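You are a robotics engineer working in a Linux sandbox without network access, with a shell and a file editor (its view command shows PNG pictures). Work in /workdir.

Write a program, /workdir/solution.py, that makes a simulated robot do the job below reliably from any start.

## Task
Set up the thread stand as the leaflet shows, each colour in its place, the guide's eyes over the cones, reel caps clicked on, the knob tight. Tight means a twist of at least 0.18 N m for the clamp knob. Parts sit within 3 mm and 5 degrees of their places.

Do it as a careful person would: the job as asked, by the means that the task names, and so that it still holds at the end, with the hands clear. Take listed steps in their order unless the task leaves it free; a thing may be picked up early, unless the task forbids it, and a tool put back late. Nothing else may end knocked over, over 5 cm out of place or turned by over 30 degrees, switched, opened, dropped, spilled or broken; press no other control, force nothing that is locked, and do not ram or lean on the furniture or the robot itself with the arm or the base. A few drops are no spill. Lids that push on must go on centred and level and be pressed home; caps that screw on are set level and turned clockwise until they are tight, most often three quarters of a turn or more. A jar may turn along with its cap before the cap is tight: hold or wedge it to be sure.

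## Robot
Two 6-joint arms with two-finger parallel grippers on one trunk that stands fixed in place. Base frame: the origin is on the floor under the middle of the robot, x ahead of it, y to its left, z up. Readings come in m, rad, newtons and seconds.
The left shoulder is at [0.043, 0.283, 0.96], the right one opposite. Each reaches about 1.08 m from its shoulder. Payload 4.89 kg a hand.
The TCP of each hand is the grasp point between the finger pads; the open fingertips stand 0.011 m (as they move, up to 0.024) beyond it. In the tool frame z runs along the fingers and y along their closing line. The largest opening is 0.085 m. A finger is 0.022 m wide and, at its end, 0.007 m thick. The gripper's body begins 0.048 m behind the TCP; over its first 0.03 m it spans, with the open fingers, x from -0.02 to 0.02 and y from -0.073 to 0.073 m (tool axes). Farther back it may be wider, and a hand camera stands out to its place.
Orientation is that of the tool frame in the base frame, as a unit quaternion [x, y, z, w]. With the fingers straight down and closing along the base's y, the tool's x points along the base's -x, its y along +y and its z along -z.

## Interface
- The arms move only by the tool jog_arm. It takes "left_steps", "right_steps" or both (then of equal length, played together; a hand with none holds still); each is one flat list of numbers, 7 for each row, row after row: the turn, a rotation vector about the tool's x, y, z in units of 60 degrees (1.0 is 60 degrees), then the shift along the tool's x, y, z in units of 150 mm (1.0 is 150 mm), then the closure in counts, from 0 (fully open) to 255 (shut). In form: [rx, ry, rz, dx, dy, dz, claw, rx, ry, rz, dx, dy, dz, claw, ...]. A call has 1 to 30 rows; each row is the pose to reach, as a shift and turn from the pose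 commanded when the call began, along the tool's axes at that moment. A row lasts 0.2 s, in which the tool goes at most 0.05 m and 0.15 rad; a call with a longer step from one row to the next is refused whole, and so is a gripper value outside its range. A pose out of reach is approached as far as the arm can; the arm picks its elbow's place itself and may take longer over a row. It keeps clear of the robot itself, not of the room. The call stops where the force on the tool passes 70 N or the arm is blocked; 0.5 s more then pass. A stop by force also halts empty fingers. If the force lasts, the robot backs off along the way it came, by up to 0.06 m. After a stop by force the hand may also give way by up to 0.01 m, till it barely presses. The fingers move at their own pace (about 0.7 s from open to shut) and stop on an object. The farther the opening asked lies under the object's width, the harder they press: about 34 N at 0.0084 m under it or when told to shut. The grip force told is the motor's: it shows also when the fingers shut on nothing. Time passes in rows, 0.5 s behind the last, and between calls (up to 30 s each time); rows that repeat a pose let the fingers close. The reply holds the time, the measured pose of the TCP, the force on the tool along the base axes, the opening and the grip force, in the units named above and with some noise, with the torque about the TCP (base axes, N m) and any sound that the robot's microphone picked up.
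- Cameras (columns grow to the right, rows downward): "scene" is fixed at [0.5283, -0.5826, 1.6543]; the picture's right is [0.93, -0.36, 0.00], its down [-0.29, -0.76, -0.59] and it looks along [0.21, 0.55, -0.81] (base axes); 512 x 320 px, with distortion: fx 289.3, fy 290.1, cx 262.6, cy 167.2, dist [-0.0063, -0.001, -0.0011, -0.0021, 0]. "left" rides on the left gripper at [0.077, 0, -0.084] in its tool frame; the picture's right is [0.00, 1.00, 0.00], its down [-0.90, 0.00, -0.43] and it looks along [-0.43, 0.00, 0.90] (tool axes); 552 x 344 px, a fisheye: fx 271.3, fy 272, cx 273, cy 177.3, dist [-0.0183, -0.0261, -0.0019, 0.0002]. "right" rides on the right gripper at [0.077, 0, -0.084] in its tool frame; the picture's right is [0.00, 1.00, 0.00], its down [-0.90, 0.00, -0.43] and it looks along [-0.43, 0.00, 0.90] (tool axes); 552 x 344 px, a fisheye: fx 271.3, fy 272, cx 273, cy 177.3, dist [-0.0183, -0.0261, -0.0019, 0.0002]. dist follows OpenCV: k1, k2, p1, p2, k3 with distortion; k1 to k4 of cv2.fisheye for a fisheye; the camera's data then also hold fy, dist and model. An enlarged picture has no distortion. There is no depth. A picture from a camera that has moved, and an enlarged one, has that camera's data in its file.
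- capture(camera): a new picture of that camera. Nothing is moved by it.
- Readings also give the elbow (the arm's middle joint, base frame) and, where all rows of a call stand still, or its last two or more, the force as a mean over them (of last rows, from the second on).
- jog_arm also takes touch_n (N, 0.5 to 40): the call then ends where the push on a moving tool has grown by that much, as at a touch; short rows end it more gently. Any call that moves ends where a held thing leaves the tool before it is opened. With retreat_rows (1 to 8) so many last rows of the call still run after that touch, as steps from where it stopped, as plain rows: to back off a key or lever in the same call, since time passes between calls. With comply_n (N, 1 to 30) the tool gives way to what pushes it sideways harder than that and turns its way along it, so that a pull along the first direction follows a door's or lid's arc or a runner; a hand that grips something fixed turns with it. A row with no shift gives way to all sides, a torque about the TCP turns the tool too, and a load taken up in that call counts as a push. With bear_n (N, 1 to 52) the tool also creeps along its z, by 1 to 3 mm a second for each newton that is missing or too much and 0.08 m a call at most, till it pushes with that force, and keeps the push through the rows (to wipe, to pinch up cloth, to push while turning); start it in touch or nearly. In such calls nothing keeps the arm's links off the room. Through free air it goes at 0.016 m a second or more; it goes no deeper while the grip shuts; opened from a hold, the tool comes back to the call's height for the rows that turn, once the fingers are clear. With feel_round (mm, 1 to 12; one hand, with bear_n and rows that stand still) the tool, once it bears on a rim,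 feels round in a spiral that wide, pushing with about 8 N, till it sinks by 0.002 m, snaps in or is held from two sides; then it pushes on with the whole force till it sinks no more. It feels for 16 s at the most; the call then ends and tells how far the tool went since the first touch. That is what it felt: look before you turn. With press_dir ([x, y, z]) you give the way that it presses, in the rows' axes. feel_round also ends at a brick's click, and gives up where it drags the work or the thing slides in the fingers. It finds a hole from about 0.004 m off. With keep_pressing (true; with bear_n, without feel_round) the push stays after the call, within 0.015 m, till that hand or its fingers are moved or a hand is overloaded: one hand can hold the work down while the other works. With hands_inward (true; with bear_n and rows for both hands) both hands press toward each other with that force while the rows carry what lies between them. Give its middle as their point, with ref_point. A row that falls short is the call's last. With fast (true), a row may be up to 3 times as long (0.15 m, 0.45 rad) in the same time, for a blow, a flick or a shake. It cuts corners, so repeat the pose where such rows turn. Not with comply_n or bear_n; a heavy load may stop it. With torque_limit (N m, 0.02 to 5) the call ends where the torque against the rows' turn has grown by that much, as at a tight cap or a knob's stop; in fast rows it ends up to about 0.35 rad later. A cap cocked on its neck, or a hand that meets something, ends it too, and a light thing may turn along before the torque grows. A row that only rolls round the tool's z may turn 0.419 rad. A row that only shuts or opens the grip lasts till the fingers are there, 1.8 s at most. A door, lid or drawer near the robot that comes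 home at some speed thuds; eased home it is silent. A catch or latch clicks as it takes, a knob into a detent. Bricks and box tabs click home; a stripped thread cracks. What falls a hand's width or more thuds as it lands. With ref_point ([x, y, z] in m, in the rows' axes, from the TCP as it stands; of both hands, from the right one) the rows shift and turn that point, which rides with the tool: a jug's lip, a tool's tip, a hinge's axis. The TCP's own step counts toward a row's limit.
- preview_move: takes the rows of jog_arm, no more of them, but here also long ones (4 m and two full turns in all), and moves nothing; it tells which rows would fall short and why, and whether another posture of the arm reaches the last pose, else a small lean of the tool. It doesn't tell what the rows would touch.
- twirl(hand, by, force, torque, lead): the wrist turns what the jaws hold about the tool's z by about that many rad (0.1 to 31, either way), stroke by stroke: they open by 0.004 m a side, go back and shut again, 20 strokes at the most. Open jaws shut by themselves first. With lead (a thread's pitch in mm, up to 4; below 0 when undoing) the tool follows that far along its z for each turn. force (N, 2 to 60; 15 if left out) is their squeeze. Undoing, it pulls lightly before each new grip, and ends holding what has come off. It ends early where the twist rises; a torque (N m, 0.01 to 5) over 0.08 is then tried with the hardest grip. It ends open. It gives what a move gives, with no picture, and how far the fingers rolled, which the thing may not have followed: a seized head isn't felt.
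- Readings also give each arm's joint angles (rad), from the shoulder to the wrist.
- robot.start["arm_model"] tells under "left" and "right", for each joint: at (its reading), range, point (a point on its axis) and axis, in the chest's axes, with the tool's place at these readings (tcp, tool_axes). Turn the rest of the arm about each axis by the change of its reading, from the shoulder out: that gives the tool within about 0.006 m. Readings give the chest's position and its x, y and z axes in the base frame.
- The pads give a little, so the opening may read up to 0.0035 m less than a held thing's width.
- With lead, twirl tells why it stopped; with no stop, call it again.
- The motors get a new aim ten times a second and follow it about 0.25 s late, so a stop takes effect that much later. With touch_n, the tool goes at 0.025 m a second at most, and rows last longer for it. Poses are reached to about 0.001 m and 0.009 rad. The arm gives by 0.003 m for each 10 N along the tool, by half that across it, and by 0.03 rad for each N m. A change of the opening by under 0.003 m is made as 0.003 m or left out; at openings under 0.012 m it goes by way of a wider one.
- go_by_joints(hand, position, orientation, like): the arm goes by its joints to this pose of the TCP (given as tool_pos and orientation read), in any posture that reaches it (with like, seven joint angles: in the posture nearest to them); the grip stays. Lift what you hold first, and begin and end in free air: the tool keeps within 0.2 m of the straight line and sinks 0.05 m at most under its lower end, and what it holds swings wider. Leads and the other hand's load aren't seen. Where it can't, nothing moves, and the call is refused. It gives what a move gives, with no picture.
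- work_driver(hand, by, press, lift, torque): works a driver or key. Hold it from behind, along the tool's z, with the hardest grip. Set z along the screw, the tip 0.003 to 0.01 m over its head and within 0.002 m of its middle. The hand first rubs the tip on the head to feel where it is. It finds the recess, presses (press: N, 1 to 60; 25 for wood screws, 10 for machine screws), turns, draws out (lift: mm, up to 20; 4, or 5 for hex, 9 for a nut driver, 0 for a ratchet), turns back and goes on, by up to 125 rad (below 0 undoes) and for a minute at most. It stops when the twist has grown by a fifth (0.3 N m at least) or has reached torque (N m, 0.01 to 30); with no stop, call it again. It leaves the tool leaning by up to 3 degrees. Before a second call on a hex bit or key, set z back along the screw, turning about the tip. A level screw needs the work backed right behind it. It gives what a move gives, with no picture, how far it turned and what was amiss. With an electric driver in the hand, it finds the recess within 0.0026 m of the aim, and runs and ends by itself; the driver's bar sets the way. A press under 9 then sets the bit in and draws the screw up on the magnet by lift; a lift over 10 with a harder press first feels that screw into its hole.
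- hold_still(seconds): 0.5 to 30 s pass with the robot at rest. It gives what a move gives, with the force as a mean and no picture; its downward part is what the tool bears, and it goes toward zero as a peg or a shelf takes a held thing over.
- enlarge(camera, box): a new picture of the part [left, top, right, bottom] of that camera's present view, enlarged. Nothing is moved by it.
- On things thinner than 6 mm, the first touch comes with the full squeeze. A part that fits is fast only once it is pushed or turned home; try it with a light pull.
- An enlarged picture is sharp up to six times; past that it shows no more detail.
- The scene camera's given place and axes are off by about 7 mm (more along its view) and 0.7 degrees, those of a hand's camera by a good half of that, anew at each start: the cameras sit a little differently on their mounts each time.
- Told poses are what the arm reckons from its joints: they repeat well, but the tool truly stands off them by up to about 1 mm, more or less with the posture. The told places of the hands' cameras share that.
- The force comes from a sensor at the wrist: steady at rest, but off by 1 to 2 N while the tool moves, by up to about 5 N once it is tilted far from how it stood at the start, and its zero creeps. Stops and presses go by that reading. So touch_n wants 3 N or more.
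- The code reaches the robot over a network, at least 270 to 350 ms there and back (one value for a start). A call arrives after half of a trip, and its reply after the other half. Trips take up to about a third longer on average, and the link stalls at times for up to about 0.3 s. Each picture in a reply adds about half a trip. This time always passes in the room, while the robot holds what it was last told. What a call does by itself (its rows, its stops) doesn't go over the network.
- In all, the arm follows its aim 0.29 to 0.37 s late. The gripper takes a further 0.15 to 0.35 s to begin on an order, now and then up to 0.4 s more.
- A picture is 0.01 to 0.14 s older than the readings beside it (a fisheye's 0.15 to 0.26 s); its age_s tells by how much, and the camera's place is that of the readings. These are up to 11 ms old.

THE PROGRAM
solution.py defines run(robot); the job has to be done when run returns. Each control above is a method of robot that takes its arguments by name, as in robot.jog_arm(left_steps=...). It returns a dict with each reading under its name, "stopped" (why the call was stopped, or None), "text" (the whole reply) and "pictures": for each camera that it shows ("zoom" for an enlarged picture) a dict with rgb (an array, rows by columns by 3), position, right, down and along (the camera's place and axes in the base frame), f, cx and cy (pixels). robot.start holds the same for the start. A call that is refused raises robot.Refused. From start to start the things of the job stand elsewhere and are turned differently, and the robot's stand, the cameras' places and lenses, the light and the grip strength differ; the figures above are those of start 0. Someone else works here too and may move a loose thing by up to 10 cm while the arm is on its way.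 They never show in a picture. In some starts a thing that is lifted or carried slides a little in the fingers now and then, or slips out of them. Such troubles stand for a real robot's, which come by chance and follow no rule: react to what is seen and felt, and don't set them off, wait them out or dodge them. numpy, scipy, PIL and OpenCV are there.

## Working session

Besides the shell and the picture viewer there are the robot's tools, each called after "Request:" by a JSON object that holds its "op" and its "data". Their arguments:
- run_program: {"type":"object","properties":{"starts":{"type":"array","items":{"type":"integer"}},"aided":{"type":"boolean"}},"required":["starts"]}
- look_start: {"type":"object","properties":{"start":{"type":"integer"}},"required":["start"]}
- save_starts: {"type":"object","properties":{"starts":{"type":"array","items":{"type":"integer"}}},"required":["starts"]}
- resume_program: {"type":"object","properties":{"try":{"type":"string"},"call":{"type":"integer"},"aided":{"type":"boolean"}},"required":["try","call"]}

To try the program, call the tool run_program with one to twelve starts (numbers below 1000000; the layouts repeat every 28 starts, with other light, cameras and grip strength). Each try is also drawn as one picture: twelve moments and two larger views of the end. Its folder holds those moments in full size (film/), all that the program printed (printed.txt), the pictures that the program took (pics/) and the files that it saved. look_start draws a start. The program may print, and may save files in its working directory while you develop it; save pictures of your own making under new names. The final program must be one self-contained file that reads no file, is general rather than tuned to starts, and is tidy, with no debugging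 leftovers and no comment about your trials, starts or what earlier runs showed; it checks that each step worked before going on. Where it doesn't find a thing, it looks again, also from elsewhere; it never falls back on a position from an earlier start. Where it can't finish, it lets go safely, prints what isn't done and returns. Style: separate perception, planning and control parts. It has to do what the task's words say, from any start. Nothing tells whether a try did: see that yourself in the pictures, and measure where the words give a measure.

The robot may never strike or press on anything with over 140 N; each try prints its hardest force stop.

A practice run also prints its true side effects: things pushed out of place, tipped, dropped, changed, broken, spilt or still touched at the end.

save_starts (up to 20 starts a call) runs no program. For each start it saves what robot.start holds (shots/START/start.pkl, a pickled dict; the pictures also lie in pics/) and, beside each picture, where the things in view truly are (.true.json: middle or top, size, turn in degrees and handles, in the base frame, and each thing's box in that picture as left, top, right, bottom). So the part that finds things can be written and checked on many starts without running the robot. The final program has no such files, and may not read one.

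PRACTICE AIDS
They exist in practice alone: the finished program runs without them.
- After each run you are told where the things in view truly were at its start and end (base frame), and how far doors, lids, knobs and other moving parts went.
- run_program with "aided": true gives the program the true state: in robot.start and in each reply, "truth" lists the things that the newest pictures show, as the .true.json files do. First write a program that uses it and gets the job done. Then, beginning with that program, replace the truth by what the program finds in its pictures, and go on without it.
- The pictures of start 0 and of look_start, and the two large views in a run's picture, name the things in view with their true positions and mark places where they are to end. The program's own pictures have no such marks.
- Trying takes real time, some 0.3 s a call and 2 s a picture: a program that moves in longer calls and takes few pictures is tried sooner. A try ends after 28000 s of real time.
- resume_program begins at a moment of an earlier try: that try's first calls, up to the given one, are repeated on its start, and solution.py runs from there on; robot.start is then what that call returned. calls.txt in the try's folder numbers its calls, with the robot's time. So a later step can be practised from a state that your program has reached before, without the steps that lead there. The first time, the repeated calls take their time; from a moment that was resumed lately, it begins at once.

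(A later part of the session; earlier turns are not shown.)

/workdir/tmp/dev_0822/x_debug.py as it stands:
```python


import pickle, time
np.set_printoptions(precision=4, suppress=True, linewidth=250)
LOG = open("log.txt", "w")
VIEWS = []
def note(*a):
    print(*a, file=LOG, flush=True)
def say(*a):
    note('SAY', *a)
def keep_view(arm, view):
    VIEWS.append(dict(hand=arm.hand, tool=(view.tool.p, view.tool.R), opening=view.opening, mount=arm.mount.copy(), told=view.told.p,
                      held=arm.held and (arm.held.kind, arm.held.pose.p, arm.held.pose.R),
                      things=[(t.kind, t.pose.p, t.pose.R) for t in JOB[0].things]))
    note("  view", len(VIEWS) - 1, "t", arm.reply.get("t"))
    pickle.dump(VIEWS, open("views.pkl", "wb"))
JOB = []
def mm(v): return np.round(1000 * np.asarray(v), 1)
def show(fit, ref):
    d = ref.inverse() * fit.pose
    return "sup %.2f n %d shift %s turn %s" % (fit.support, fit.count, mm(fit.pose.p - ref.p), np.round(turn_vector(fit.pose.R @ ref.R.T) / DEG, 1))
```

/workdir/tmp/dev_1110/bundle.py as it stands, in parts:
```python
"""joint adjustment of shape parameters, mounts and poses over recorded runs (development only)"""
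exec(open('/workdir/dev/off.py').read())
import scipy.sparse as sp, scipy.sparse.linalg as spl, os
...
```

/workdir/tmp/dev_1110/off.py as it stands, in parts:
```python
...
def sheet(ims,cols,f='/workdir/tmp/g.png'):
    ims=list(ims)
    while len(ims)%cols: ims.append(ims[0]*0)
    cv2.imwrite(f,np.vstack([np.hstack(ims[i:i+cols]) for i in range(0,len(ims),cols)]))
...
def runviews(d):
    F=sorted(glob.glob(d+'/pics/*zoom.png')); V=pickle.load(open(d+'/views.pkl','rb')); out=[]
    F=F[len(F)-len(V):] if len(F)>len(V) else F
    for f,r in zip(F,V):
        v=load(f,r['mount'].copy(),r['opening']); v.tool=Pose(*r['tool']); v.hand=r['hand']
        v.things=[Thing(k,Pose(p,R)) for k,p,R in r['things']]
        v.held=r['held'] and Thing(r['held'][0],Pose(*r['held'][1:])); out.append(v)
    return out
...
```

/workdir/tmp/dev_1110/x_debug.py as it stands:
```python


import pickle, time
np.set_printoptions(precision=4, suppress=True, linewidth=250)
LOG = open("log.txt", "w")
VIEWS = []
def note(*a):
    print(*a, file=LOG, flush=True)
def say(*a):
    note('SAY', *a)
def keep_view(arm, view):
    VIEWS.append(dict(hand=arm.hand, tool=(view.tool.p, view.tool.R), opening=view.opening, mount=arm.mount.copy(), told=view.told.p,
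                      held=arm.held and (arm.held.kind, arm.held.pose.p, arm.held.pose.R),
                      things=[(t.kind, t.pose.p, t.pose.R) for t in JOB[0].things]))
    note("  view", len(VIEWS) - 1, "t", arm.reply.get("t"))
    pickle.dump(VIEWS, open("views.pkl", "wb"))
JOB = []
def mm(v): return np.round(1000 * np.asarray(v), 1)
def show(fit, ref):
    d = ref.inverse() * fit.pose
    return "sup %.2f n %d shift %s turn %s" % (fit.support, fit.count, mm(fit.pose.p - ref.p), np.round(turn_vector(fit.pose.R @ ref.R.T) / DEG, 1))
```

View /workdir/tmp/g.png

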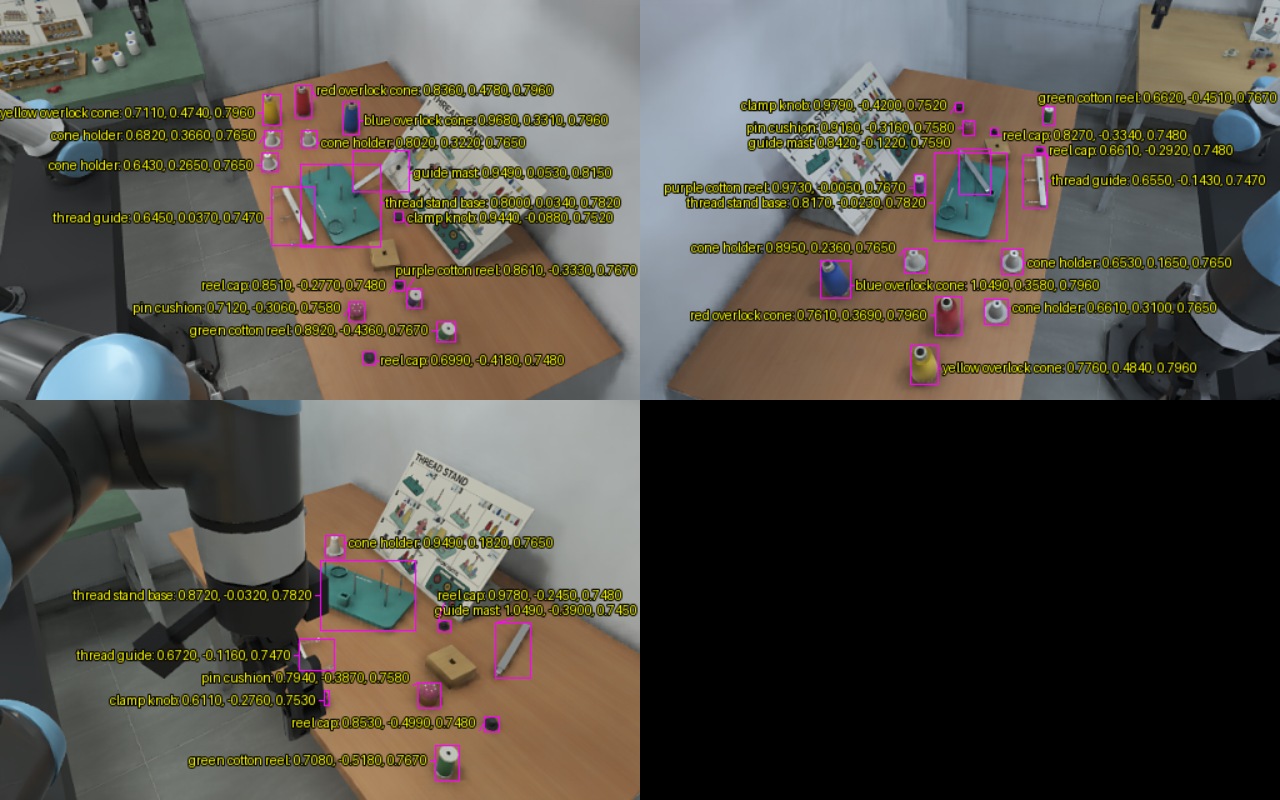

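```bash
cd /workdir && sed -n 471,551p dev/b_perception.py; cat tmp/ps.py
```

```text
def traces(kind, views, known, top, lost_at):
    """Where such a part may be, however it lies: where its colour shows, else where any unknown thing does."""
    colour, _, height, _ = FALLEN[kind]
    region = inner_top(top, known)
    coloured = map_of(colour, height, views, [thing for thing in known if thing.kind != "base"])
    found = patches_in(coloured * region, 2, kind, lost_at)[:3]
    outlined = patches_in(map_of(None, height, views, known) * cv2.erode(region, np.ones((9, 9))), 4, kind, lost_at)
    return found + [pose for pose in outlined if all(np.linalg.norm(pose.p - seen.p) > 0.04 for seen in found)][:2]


def resting_ways(kind, heading):
    """The ways in which a part may be turned that lies along a heading, or any way if it is not long."""
    long = kind.endswith(("cone", "mast", "guide"))
    yaws = heading + np.arange(0, 360, 180 if long else 20) * DEG
    ways = [yaw_turn(yaw) for yaw in yaws[:{"guide": 2, "mast": 0}.get(kind, 1)]]
    return ways + [axes for tilt in RESTING_TILTS.get(kind, ()) for axes in tilted_ways(kind, tilt, yaws)]


def leaning_ways(kind, heading):
    """The ways in which a part may be turned that is propped up on something."""
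    if kind == "guide":
        return [axes @ turn([0, pitch * DEG, 0]) for axes in resting_ways(kind, heading) for pitch in (-14, -6, 6, 14)]
    if kind == "mast":
        return [axes for tilt in (68, 80, 100, 112) for axes in tilted_ways(kind, tilt, (heading, heading + np.pi))]
    return [axes for tilt, step in ((18, 45), (42, 30), (66, 30), (90, 30), (130, 30), (162, 45))
            for axes in tilted_ways(kind, tilt, heading + np.arange(0, 360, step) * DEG)]


def tilted_ways(kind, tilt, yaws):
    rolls = (0, np.pi / 2) if kind == "mast" else (0,)
    return [yaw_turn(yaw) @ turn([0, tilt * DEG, 0]) @ yaw_turn(roll)
            for yaw in yaws[:1 if tilt == 180 else None] for roll in rolls]


def fit_freely(kind, fit, views, others):
    """Improves a fit by searching about each axis in turn, with nothing held fixed."""
    for axis in 2 * [*np.eye(3)]:
        thing = Thing(kind, fit.pose)
        trial = fit_pose(thing, views, others, [0.005] * 3 + [0.1] * 3, 0.008, np.arange(-4, 5) * 4 * DEG,
                         Pose(thing.middle, turn(axis * np.pi / 2)))
        fit = max(fit, trial, key=Fit.weight)
    return fit


def lacks_colour(thing, views):
    """A cushion on its face has the outline of an upright one; only the colour of its dome tells them apart."""
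    dome = thing.pose.apply([[FALLEN[thing.kind][1] * UP]])
    return (thing.kind == "cushion" and thing.pose.tilt < 60 * DEG
            and all(view.sample(view.colour("pink"), view.project(dome)) < 0.5 for view in views))


def locate_fallen(kind, trace, views, others):
    """Fits a part at a trace in each way that it may lie or lean, on the table or on the base; gives the best fit."""
    base = next(thing for thing in others if thing.kind == "base")
    over_plate = base.distance(np.array([[*trace.p[:2], TABLE_HEIGHT + 0.007]]))[0]

    def fitted(axes, floor):
        thing = Thing(kind, resting(kind, axes, FALLEN[kind][1] * UP, trace.p, TABLE_HEIGHT + floor))
        turns = kind == "guide" or 0.1 < thing.pose.tilt < 3
        fit = fit_pose(thing, views, others, LYING_FLAT[:5] + [0.1 * turns], 0.016,
                       np.arange(-3, 4) * 3 * DEG if turns else (0.0,), Pose(trace.p))
        return Fit(fit.pose) if lacks_colour(Thing(kind, fit.pose), views) else fit

    fits = [fitted(axes, PLATE_TOP * (over_plate < 0)) for axes in resting_ways(kind, trace.yaw)]
    best = max(fits, key=Fit.weight)
    note("   ways", sorted([(round(f.support, 2), f.count, round(f.pose.tilt / DEG)) for f in fits])[::-1][:6])  # DEV
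    if best.support > 0.85 or not best.count:
        return best
    fits += [fitted(axes, PLATE_TOP * (over_plate < -0.006)) for axes in leaning_ways(kind, trace.yaw)]
    likeliest = sorted(fits, key=Fit.weight)[-6:]
    propped = max((fit_freely(kind, fit, views, others) for fit in likeliest), key=Fit.weight)
    return propped if propped.support > best.support + 0.08 else best


def locate_mast(pose, views, others):
    """The mast that stands near a pose; its edges tell which way round it is."""
    fits = [fit_pose(Thing("mast", pose * Pose(R=yaw_turn(way))), views, others,
                     [0.003, 0.003, 0.001, 0.005, 0.005, 0.03], 0.006) for way in (0, np.pi / 2)]
    return fits[1] if fits[1].support > fits[0].support + 0.08 else fits[0]


import sys,glob,cv2,numpy as np,re
d=sys.argv[1]; a,b=float(sys.argv[2]),float(sys.argv[3]); cols=int(sys.argv[4]) if len(sys.argv)>4 else 5; S=int(sys.argv[5]) if len(sys.argv)>5 else 300
E=[l.split() for l in open(d+'/calls.txt') if l.strip().endswith('enlarge')]
ims=[]
for f,e in zip(sorted(glob.glob(d+'/pics/*zoom.png'),key=lambda f:int(re.search(r'(\d+)_zoom',f).group(1))),E):
    if a<=float(e[1])<=b:
        im=cv2.resize(cv2.imread(f),(S,S),interpolation=cv2.INTER_AREA); cv2.putText(im,f"c{e[0]} {e[1]}s",(4,18),0,.55,(0,255,255),2); ims.append(im)
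while len(ims)%cols: ims.append(ims[0]*0)
cv2.imwrite('/workdir/tmp/g.png',np.vstack([np.hstack(ims[i:i+cols]) for i in range(0,len(ims),cols)]))
print(len(ims))
```

```bash
cd /workdir; sed -n 1,140p dev/b_perception.py; python - <<'EOF'
exec(open('/workdir/dev/off.py').read())
ims=[]
for s in (0,9):
    V=runviews(f'/workdir/runs/037_start{s}'); print(s,len(V))
    for i in ([9,10,11,12] if s==0 else [13,14,17,18]) :
        im=cv2.resize((V[i].rgb[:,:,::-1]*255).astype(np.uint8),(380,380),interpolation=cv2.INTER_AREA); cv2.putText(im,f'{s}:{i}',(5,20),0,.6,(0,255,255),2); ims.append(im)
sheet(ims,4)
EOF
grep -nE "view|SAY" runs/037_start9/log.txt | cut -c1-60 | tr '\n' ';' | cut -c1-1500
```

```text
# ======================================================================================
# Perception
# ======================================================================================

TABLE_HEIGHT = 0.74
WOOD = np.float32([0.62, 0.472, 0.35])  # the table's colour, which sets the white balance
COLOURS = {  # spans of hue (degrees), saturation and value
    "wood": ((15, 38), (0.28, 0.65), (0.2, 9)), "tan": ((31, 44), (0.28, 0.58), (0.42, 9)),
    "teal": ((160, 200), (0.25, 1), (0.2, 9)), "pink": ((315, 346), (0.26, 1), (0.3, 9)),
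    "red": ((347, 372), (0.5, 1), (0.2, 9)), "yellow": ((40, 62), (0.58, 1), (0.3, 9)),
    "blue": ((208, 242), (0.42, 1), (0.2, 9)), "green": ((100, 156), (0.22, 1), (0.12, 9)),
    "purple": ((250, 302), (0.22, 1), (0.12, 9)),
    "white": ((0, 360), (0, 0.2), (0.47, 9)), "black": ((0, 360), (0, 0.27), (0, 0.42)),
}


class View:
    """An enlarged (pinhole) picture from a hand's camera."""

    def __init__(self, picture, tool, opening, mount, load=None):
        axes = np.column_stack([picture[key] for key in ("right", "down", "along")])
        u, _, vt = np.linalg.svd(axes)
        self.told = Pose(picture["position"], u @ vt)
        self.tool, self.opening, self.mount, self.load = tool, opening, mount, load
        self.f, self.centre = picture["f"], np.array([picture["cx"], picture["cy"]])
        self.rgb = np.asarray(picture["rgb"], np.float32) / 255
        self.size = np.array(self.rgb.shape[1::-1])
        self._slopes, self._colours, self._hand_mask = {}, None, (None, None)

    @property
    def camera(self):
        """Where the camera truly is: the told pose, corrected by the error of its mount."""
        return self.told * Pose(self.mount[:3], turn(self.mount[3:]))

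    def project(self, points, camera=None):
        local = (camera or self.camera).local(points)
        return self.f * local[..., :2] / np.maximum(local[..., 2:], 1e-3) + self.centre

    def contains(self, pixels, margin):
        return ((pixels >= margin) & (pixels < self.size - margin)).all(axis=-1)

    def pixel_size(self, point):
        return max(self.camera.local(point)[2], 0.03) / self.f

    def sample(self, image, pixels):
        """Values of an image at pixels (rows by columns by 2); zero outside of it."""
        pixels = np.clip(pixels, -9, 9999).astype(np.float32)
        return cv2.remap(image, pixels[..., 0], pixels[..., 1], cv2.INTER_LINEAR)

    def slopes(self, blur):
        """Colour gradients along the columns and along the rows."""
        if blur not in self._slopes:
            lab = cv2.cvtColor(self.rgb, cv2.COLOR_RGB2Lab) * np.float32([1, 1.5, 1.5])
            lab = cv2.GaussianBlur(lab, (0, 0), blur)
            self._slopes[blur] = [cv2.Sobel(lab, -1, *order, scale=blur / 8) for order in ((1, 0), (0, 1))]
        return self._slopes[blur]

    def edge_strength(self, pixels, normals, blur):
        """Colour change across an edge; pixels is points by trials by 2, normals points by 2."""
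        across = sum(self.sample(slope, pixels) * normals[:, i, None, None].astype(np.float32)
                     for i, slope in enumerate(self.slopes(blur)))
        return np.linalg.norm(across, axis=-1)

    def colour(self, name):
        """1 where the picture shows that colour."""
        if self._colours is None:
            rgb = cv2.GaussianBlur(self.rgb, (0, 0), 0.8)
            hue, saturation, value = cv2.split(cv2.cvtColor(rgb, cv2.COLOR_RGB2HSV))
            wooden = (hue > 10) & (hue < 45) & (saturation > 0.25) & (value > 0.2)
            if wooden.mean() > 0.04:
                rgb = rgb * (WOOD / np.median(rgb[wooden], axis=0))
            self._colours = cv2.split(cv2.cvtColor(rgb, cv2.COLOR_RGB2HSV))
        hue, saturation, value = self._colours
        hues, saturations, values = COLOURS[name]
        return np.float32(((hue - hues[0]) % 360 <= hues[1] - hues[0])
                          & (saturation >= saturations[0]) & (saturation <= saturations[1])
                          & (value >= values[0]) & (value <= values[1]))

    def outlined(self, mask):
        """1 where the picture shows sharp edges well within the mask, and between those that lie close together."""
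        sharp = (np.linalg.norm(np.dstack(self.slopes(1.0)), axis=-1) > 2.5) * cv2.erode(mask, np.ones((7, 7)))
        return cv2.morphologyEx(sharp, cv2.MORPH_CLOSE, np.ones((31, 31))) * mask

    def blank_out(self, mask, points):
        """Clears the mask where the convex hull of the points shows."""
        points = points[self.camera.local(points)[:, 2] > 0.002]
        if len(points) > 2:
            pixels = np.clip(self.project(points), -20000, 20000)
            cv2.fillConvexPoly(mask, cv2.convexHull(pixels.astype(np.int32)), 0)

    def open_to_view(self):
        """1 where the robot's own hand, and the load that is to be overlooked, are not in the way."""
        key = self.mount.tobytes()
        if self._hand_mask[0] != key:
            margin = 0.0015 if self.mount.any() else 0.007
            mask = np.ones(self.rgb.shape[:2], np.uint8)
            for brick in finger_bricks(self.opening) + [PALM]:
                self.blank_out(mask, self.tool.apply(brick.corners(margin)))
            if self.load:
                self.blank_out(mask, (self.tool * self.load.pose).apply(BOUNDS[self.load.kind].corners(0.005)))
            self._hand_mask = (key, mask.astype(np.float32))
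        return self._hand_mask[1]

    def unexplained(self, things, margin):
        """1 where neither the hand nor, within so many pixels, one of the things shows."""
        mask = np.uint8(self.open_to_view())
        for thing in things:
            for solid in SHAPES[thing.kind]:
                self.blank_out(mask, thing.pose.apply(solid.skin()))
        return np.float32(cv2.erode(mask, np.ones((2 * margin + 1, 2 * margin + 1))))

    def sees(self, points, things):
        """Which points are in the picture and hidden neither by the hand nor by the things."""
        camera = self.camera
        pixels = self.project(points, camera)
        seen = self.contains(pixels, 5) & (self.sample(self.open_to_view(), pixels[None])[0] > 0.99)
        if seen.any():
            reach = np.r_[np.arange(0.0015, 0.03, 0.0015), np.arange(0.03, 0.26, 0.004)]
            rays = points[seen, None] + reach[:, None] * unit(camera.p - points[seen])[:, None]
            free = np.ones(len(rays), bool)
            for thing in things:
                radius = np.linalg.norm(BOUNDS[thing.kind].half)
                if np.linalg.norm(rays[::3, ::6] - thing.middle, axis=-1).min() < radius + 0.04:
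                    free &= thing.distance(rays, within=0.0).min(axis=1) > -0.0004
            seen[seen] = free
        return seen


class EdgeSet:
    """Points on the edges of one body, in its own frame, as one view shows them."""

    def __init__(self, view, points, directions):
        self.view, self.points, self.directions = view, points, directions
        self.targets = self.normals = self.found = None

    @classmethod
    def of_thing(cls, view, thing, others=()):
        points, directions = thing.edges(view.camera.p)
0 21
9 27
2:  view 0 t 2.9;4:  view 1 t 6.7;7:  view 2 t 13.8;9:  view 3 t 17.7;28:  view 4 t 28.8;31:  view 5 t 39.1;32:SAY calibrated 0.92 [ 0.8183 -0.0224  0.7396] 91.6 [-0.1 ;54:  view 6 t 47.2;60:SAY DROP mast share 0.69 [ 0.7621 -0.0349  0.8755];66:  view 7 t 72.3;68:  view 8 t 76.9;71:SAY  | sup 0.27 249 [-1.4 -0.4 -2.5] tilt 0.7 yaw 3.8;73:  view 9 t 81.5;75:  view 10 t 85.3;78:  view 11 t 93.5;80:  view 12 t 97.4;83:  view 13 t 107.4;85:  view 14 t 112.7;87:SAY    examined mast sup 0.55 274 [ 0.7856 -0.0565  0.756;89:  view 15 t 124.4;91:  view 16 t 129.1;93:SAY    examined mast sup 0.38 250 [ 0.9873 -0.1956  0.834;110:SAY    looked round: base 0.90 missing ['mast'];112:  view 17 t 139.6;114:  view 18 t 144.7;117:  view 19 t 153.4;119:  view 20 t 158.4;136:SAY    looked round: base 0.93 missing ['mast'];138:  view 21 t 163.7;140:  view 22 t 167.4;143:  view 23 t 175.3;145:  view 24 t 179.0;147:  view 25 t 184.5;149:  view 26 t 190.2;151:SAY    examined mast sup 0.78 239 [ 0.8957 -0.1793  0.75;168:SAY    looked round: base 0.93 missing ['mast'];
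```

View /workdir/tmp/g.png

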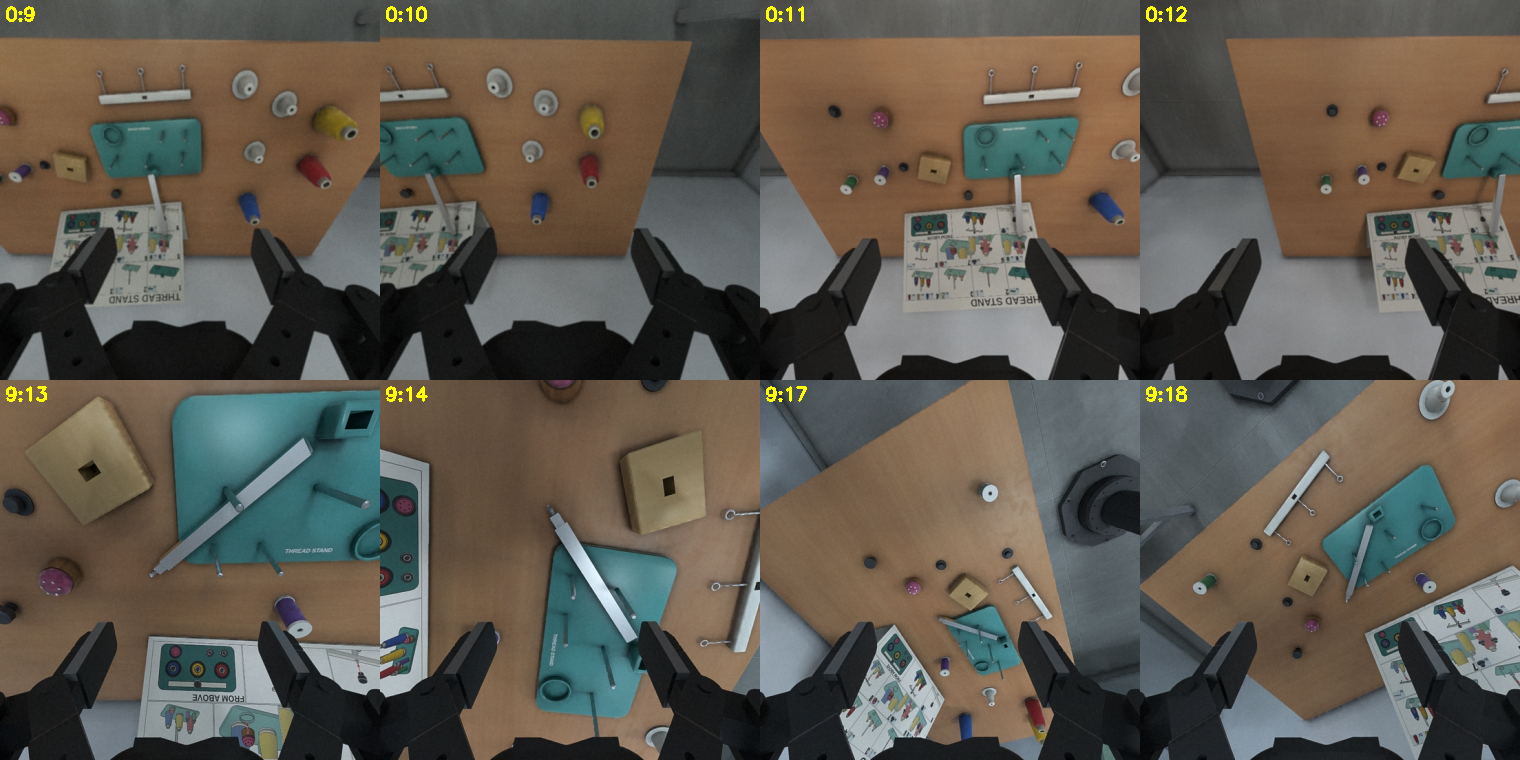

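```bash
cd /workdir && grep -lE "examined (mast|guide)|DROP (mast|guide)" runs/*/log.txt | tr '\n' ' '; echo; for f in $(grep -lE "examined (mast|guide)|DROP (mast|guide)" runs/*/log.txt); do echo $f; awk '/^  view/{v=$2} /examined (mast|guide)|DROP (mast|guide)/{print "   v" v, substr($0,1,100)}' $f | head -6; done | cut -c1-110 | head -70; grep -n "class Fit" -A14 dev/b_perception.py
```

```text
runs/018_start4/log.txt runs/018_start6/log.txt runs/020_start100/log.txt runs/025_start10/log.txt runs/025_start16/log.txt runs/025_start19/log.txt runs/025_start22/log.txt runs/025_start25/log.txt runs/025_start5/log.txt runs/028_start14/log.txt runs/034_start19/log.txt runs/037_start0/log.txt runs/037_start15/log.txt runs/037_start19/log.txt runs/037_start2/log.txt runs/037_start8/log.txt runs/037_start9/log.txt 
runs/018_start4/log.txt
   v83 DROP guide share 0.70 [ 0.8483 -0.0137  0.9547]
   v88    examined guide sup 0.28 [ 1.1058 -0.637   0.7401] tilt 0
   v88    examined guide sup 0.00 [ 1.294 -0.386  0.74 ] tilt 0
   v90    examined guide sup 0.28 [0.9658 0.6778 0.7368] tilt 0
   v95    examined guide sup 0.17 [ 1.1742 -0.6273  0.7401] tilt 0
   v100    examined guide sup 0.26 [ 1.1081 -0.6373  0.74  ] tilt 0
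runs/018_start6/log.txt
   v6 DROP mast share 0.50 [ 0.8009 -0.1508  0.8752]
   v12    examined mast sup 0.88 [ 0.7897 -0.1547  0.7436] tilt 90
   v16    examined mast sup 0.84 [ 0.826  -0.4738  0.7437] tilt 90
runs/020_start100/log.txt
   v57 SAY    examined guide sup 0.95 [0.6723 0.0038 0.7407] tilt 0
runs/025_start10/log.txt
   v6 SAY DROP mast share 0.28 [ 0.932  -0.2295  0.874 ]
   v11 SAY    examined mast sup 0.31 170 [ 1.1985 -0.2353  0.7479] tilt 90
   v12 SAY    examined mast sup 0.67 156 [ 0.9947 -0.6328  0.7483] tilt 90
   v17 SAY    examined mast sup 0.61 156 [ 1.0025 -0.6326  0.749 ] tilt 90
   v22 SAY    examined mast sup 0.62 156 [ 0.9934 -0.6333  0.7476] tilt 90
   v27 SAY    examined mast sup 0.69 156 [ 0.9988 -0.6302  0.757 ] tilt 94
runs/025_start16/log.txt
   v72 SAY DROP guide share 0.41 [0.6553 0.0639 0.8759]
   v78 SAY    examined guide sup 0.98 233 [0.6567 0.062  0.7392] tilt 0
runs/025_start19/log.txt
   v6 SAY DROP mast share 0.23 [ 0.9183 -0.2136  0.8519]
runs/025_start22/log.txt
   v78 SAY DROP guide share 0.21 [ 0.7297 -0.0131  0.8177]
   v84 SAY    examined guide sup 1.00 233 [ 0.7259 -0.013   0.74  ] tilt 0
runs/025_start25/log.txt
   v6 SAY DROP mast share 0.53 [ 0.804  -0.1693  0.8752]
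   v12 SAY    examined mast sup 0.47 311 [ 0.8632 -0.7336  0.7423] tilt 90
   v12 SAY    examined mast sup 0.00 0 [ 1.058 -0.722  0.748] tilt 90
   v13 SAY    examined mast sup 0.62 157 [1.071  0.5745 0.748 ] tilt 90
   v18 SAY    examined mast sup 0.60 157 [1.051  0.5704 0.7503] tilt 91
   v23 SAY    examined mast sup 0.64 158 [1.0534 0.5745 0.748 ] tilt 90
runs/025_start5/log.txt
   v6 SAY DROP mast share 0.35 [ 0.8318 -0.2635  0.8745]
runs/028_start14/log.txt
   v122 SAY    examined guide sup 0.94 233 [0.6451 0.1246 0.74  ] tilt 0
runs/034_start19/log.txt
   v17 SAY    examined mast sup 0.83 356 [0.7794 0.0385 0.7651] tilt 96
runs/037_start0/log.txt
   v6 SAY DROP mast share 0.85 [0.8565 0.0356 0.818 ]
runs/037_start15/log.txt
   v6 SAY DROP mast share 0.14 [ 0.8764 -0.3191  0.8761]
   v12 SAY    examined mast sup 0.82 323 [ 0.8302 -0.3207  0.7428] tilt 90
   v17 SAY    examined mast sup 0.86 169 [ 1.1482 -0.3566  0.7412] tilt 92
runs/037_start19/log.txt
   v6 SAY DROP mast share 0.62 [0.8191 0.0542 0.8459]
   v14 SAY    examined mast sup 0.75 329 [ 0.8338 -0.1642  0.7434] tilt 90
   v18 SAY    examined mast sup 0.83 330 [ 0.8872 -0.4531  0.743 ] tilt 90
   v22 SAY    examined mast sup 0.83 330 [ 0.887  -0.4527  0.7431] tilt 90
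   v26 SAY    examined mast sup 0.82 346 [ 0.8862 -0.4536  0.7434] tilt 90
runs/037_start2/log.txt
   v6 SAY DROP mast share 0.10 [ 0.8664 -0.2754  0.875 ]
runs/037_start8/log.txt
   v6 SAY DROP mast share 0.11 [ 0.9591 -0.2336  0.8756]
runs/037_start9/log.txt
   v6 SAY DROP mast share 0.69 [ 0.7621 -0.0349  0.8755]
   v14 SAY    examined mast sup 0.55 274 [ 0.7856 -0.0565  0.7564] tilt 91
   v16 SAY    examined mast sup 0.38 250 [ 0.9873 -0.1956  0.8341] tilt 122
   v26 SAY    examined mast sup 0.78 239 [ 0.8957 -0.1793  0.7586] tilt 90
199:class Fit:
200-    """A fitted pose, the share of its edge points that the pictures bear out, and how many were in view."""
201-    pose: Pose
202-    support: float = 0.0
203-    count: int = 0
204-
205-    def weight(self):
206-        """Ranks fits of which different numbers of points are in view."""
207-        return self.support * self.count ** 0.15
208-
209-
210-def coarse_search(edge_sets, pose, frame, reach, yaws):
211-    """The shift in the frame's xy plane and the turn about its z that put most edge points on edges."""
212-    pixel = min(e.view.pixel_size(pose.p) for e in edge_sets)
213-    step = max(1.5 * pixel, reach / 16)
```

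```bash
cd /workdir; ls; ls dev tmp | head -120; wc -l dev/*.py; cat dev/build.sh
```

```text
__pycache__
dev
pics
runs
shots
solution.py
start0
tmp
dev:
a_geometry.py
b_perception.py
build.sh
bundle.py
c_planning.py
d_control.py
e_job.py
off.py
x_debug.py
x_exp1.py
x_exp10.py
x_exp11.py
x_exp12.py
x_exp13.py
x_exp14.py
x_exp15.py
x_exp16.py
x_exp2.py
x_exp3.py
x_exp4.py
x_exp5.py
x_exp6.py
x_exp7.py
x_exp8.py
x_exp9.py

tmp:
b1.py
b2.py
b3.py
b4.py
c1.py
cal1.pkl
cal12.pkl
cal13.pkl
cal15.pkl
cal2.pkl
cal20.pkl
cal22.pkl
cal27.pkl
cal3.pkl
cal4.pkl
cal6.pkl
cal7.pkl
cal8.pkl
cal9.pkl
crop.py
dev_0822
dev_1110
e0left.npy
e_job_old.py
endcheck.py
fallen.pkl
final_v1.py
final_v2.py
g.png
g1.png
g2.png
g3.png
grid.py
ik.py
last1.pkl
last2.pkl
lay.py
lay_1_0.pkl
lay_1_1.pkl
lay_1_10.pkl
lay_1_11.pkl
lay_1_12.pkl
lay_1_13.pkl
lay_1_14.pkl
lay_1_15.pkl
lay_1_16.pkl
lay_1_17.pkl
lay_1_18.pkl
lay_1_2.pkl
lay_1_3.pkl
lay_1_4.pkl
lay_1_5.pkl
lay_1_6.pkl
lay_1_7.pkl
lay_1_8.pkl
lay_1_9.pkl
lay_2_0.pkl
lay_2_1.pkl
lay_2_10.pkl
lay_2_11.pkl
lay_2_12.pkl
lay_2_13.pkl
lay_2_14.pkl
lay_2_15.pkl
lay_2_16.pkl
lay_2_17.pkl
lay_2_18.pkl
lay_2_2.pkl
lay_2_3.pkl
lay_2_4.pkl
lay_2_5.pkl
lay_2_6.pkl
lay_2_7.pkl
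lay_2_8.pkl
lay_2_9.pkl
lay_3_0.pkl
lay_3_1.pkl
lay_3_10.pkl
lay_3_11.pkl
lay_3_12.pkl
lay_3_13.pkl
lay_3_14.pkl
lay_3_15.pkl
lay_3_16.pkl
lay_3_17.pkl
lay_3_18.pkl
lay_3_19.pkl
lay_3_2.pkl
lay_3_20.pkl
lay_3_21.pkl
lay_3_22.pkl
lay_3_23.pkl
   395 dev/a_geometry.py
   642 dev/b_perception.py
    94 dev/bundle.py
   646 dev/c_planning.py
   141 dev/d_control.py
   604 dev/e_job.py
    58 dev/off.py
    21 dev/x_debug.py
    30 dev/x_exp1.py
    76 dev/x_exp10.py
    29 dev/x_exp11.py
    14 dev/x_exp12.py
    12 dev/x_exp13.py
    11 dev/x_exp14.py
    22 dev/x_exp15.py
    29 dev/x_exp16.py
    46 dev/x_exp2.py
    51 dev/x_exp3.py
    34 dev/x_exp4.py
    15 dev/x_exp5.py
    21 dev/x_exp6.py
    35 dev/x_exp7.py
    35 dev/x_exp8.py
    47 dev/x_exp9.py
  3108 total
#!/bin/bash
# build.sh [final]: joins the parts into solution.py
cd /workdir/dev
if [ "$1" = final ]; then cat [a-e]_*.py | grep -v '# DEV$' > ../solution.py; else cat [a-e]_*.py x_debug.py $1 > ../solution.py; fi
python -m py_compile ../solution.py && wc -l ../solution.py
```

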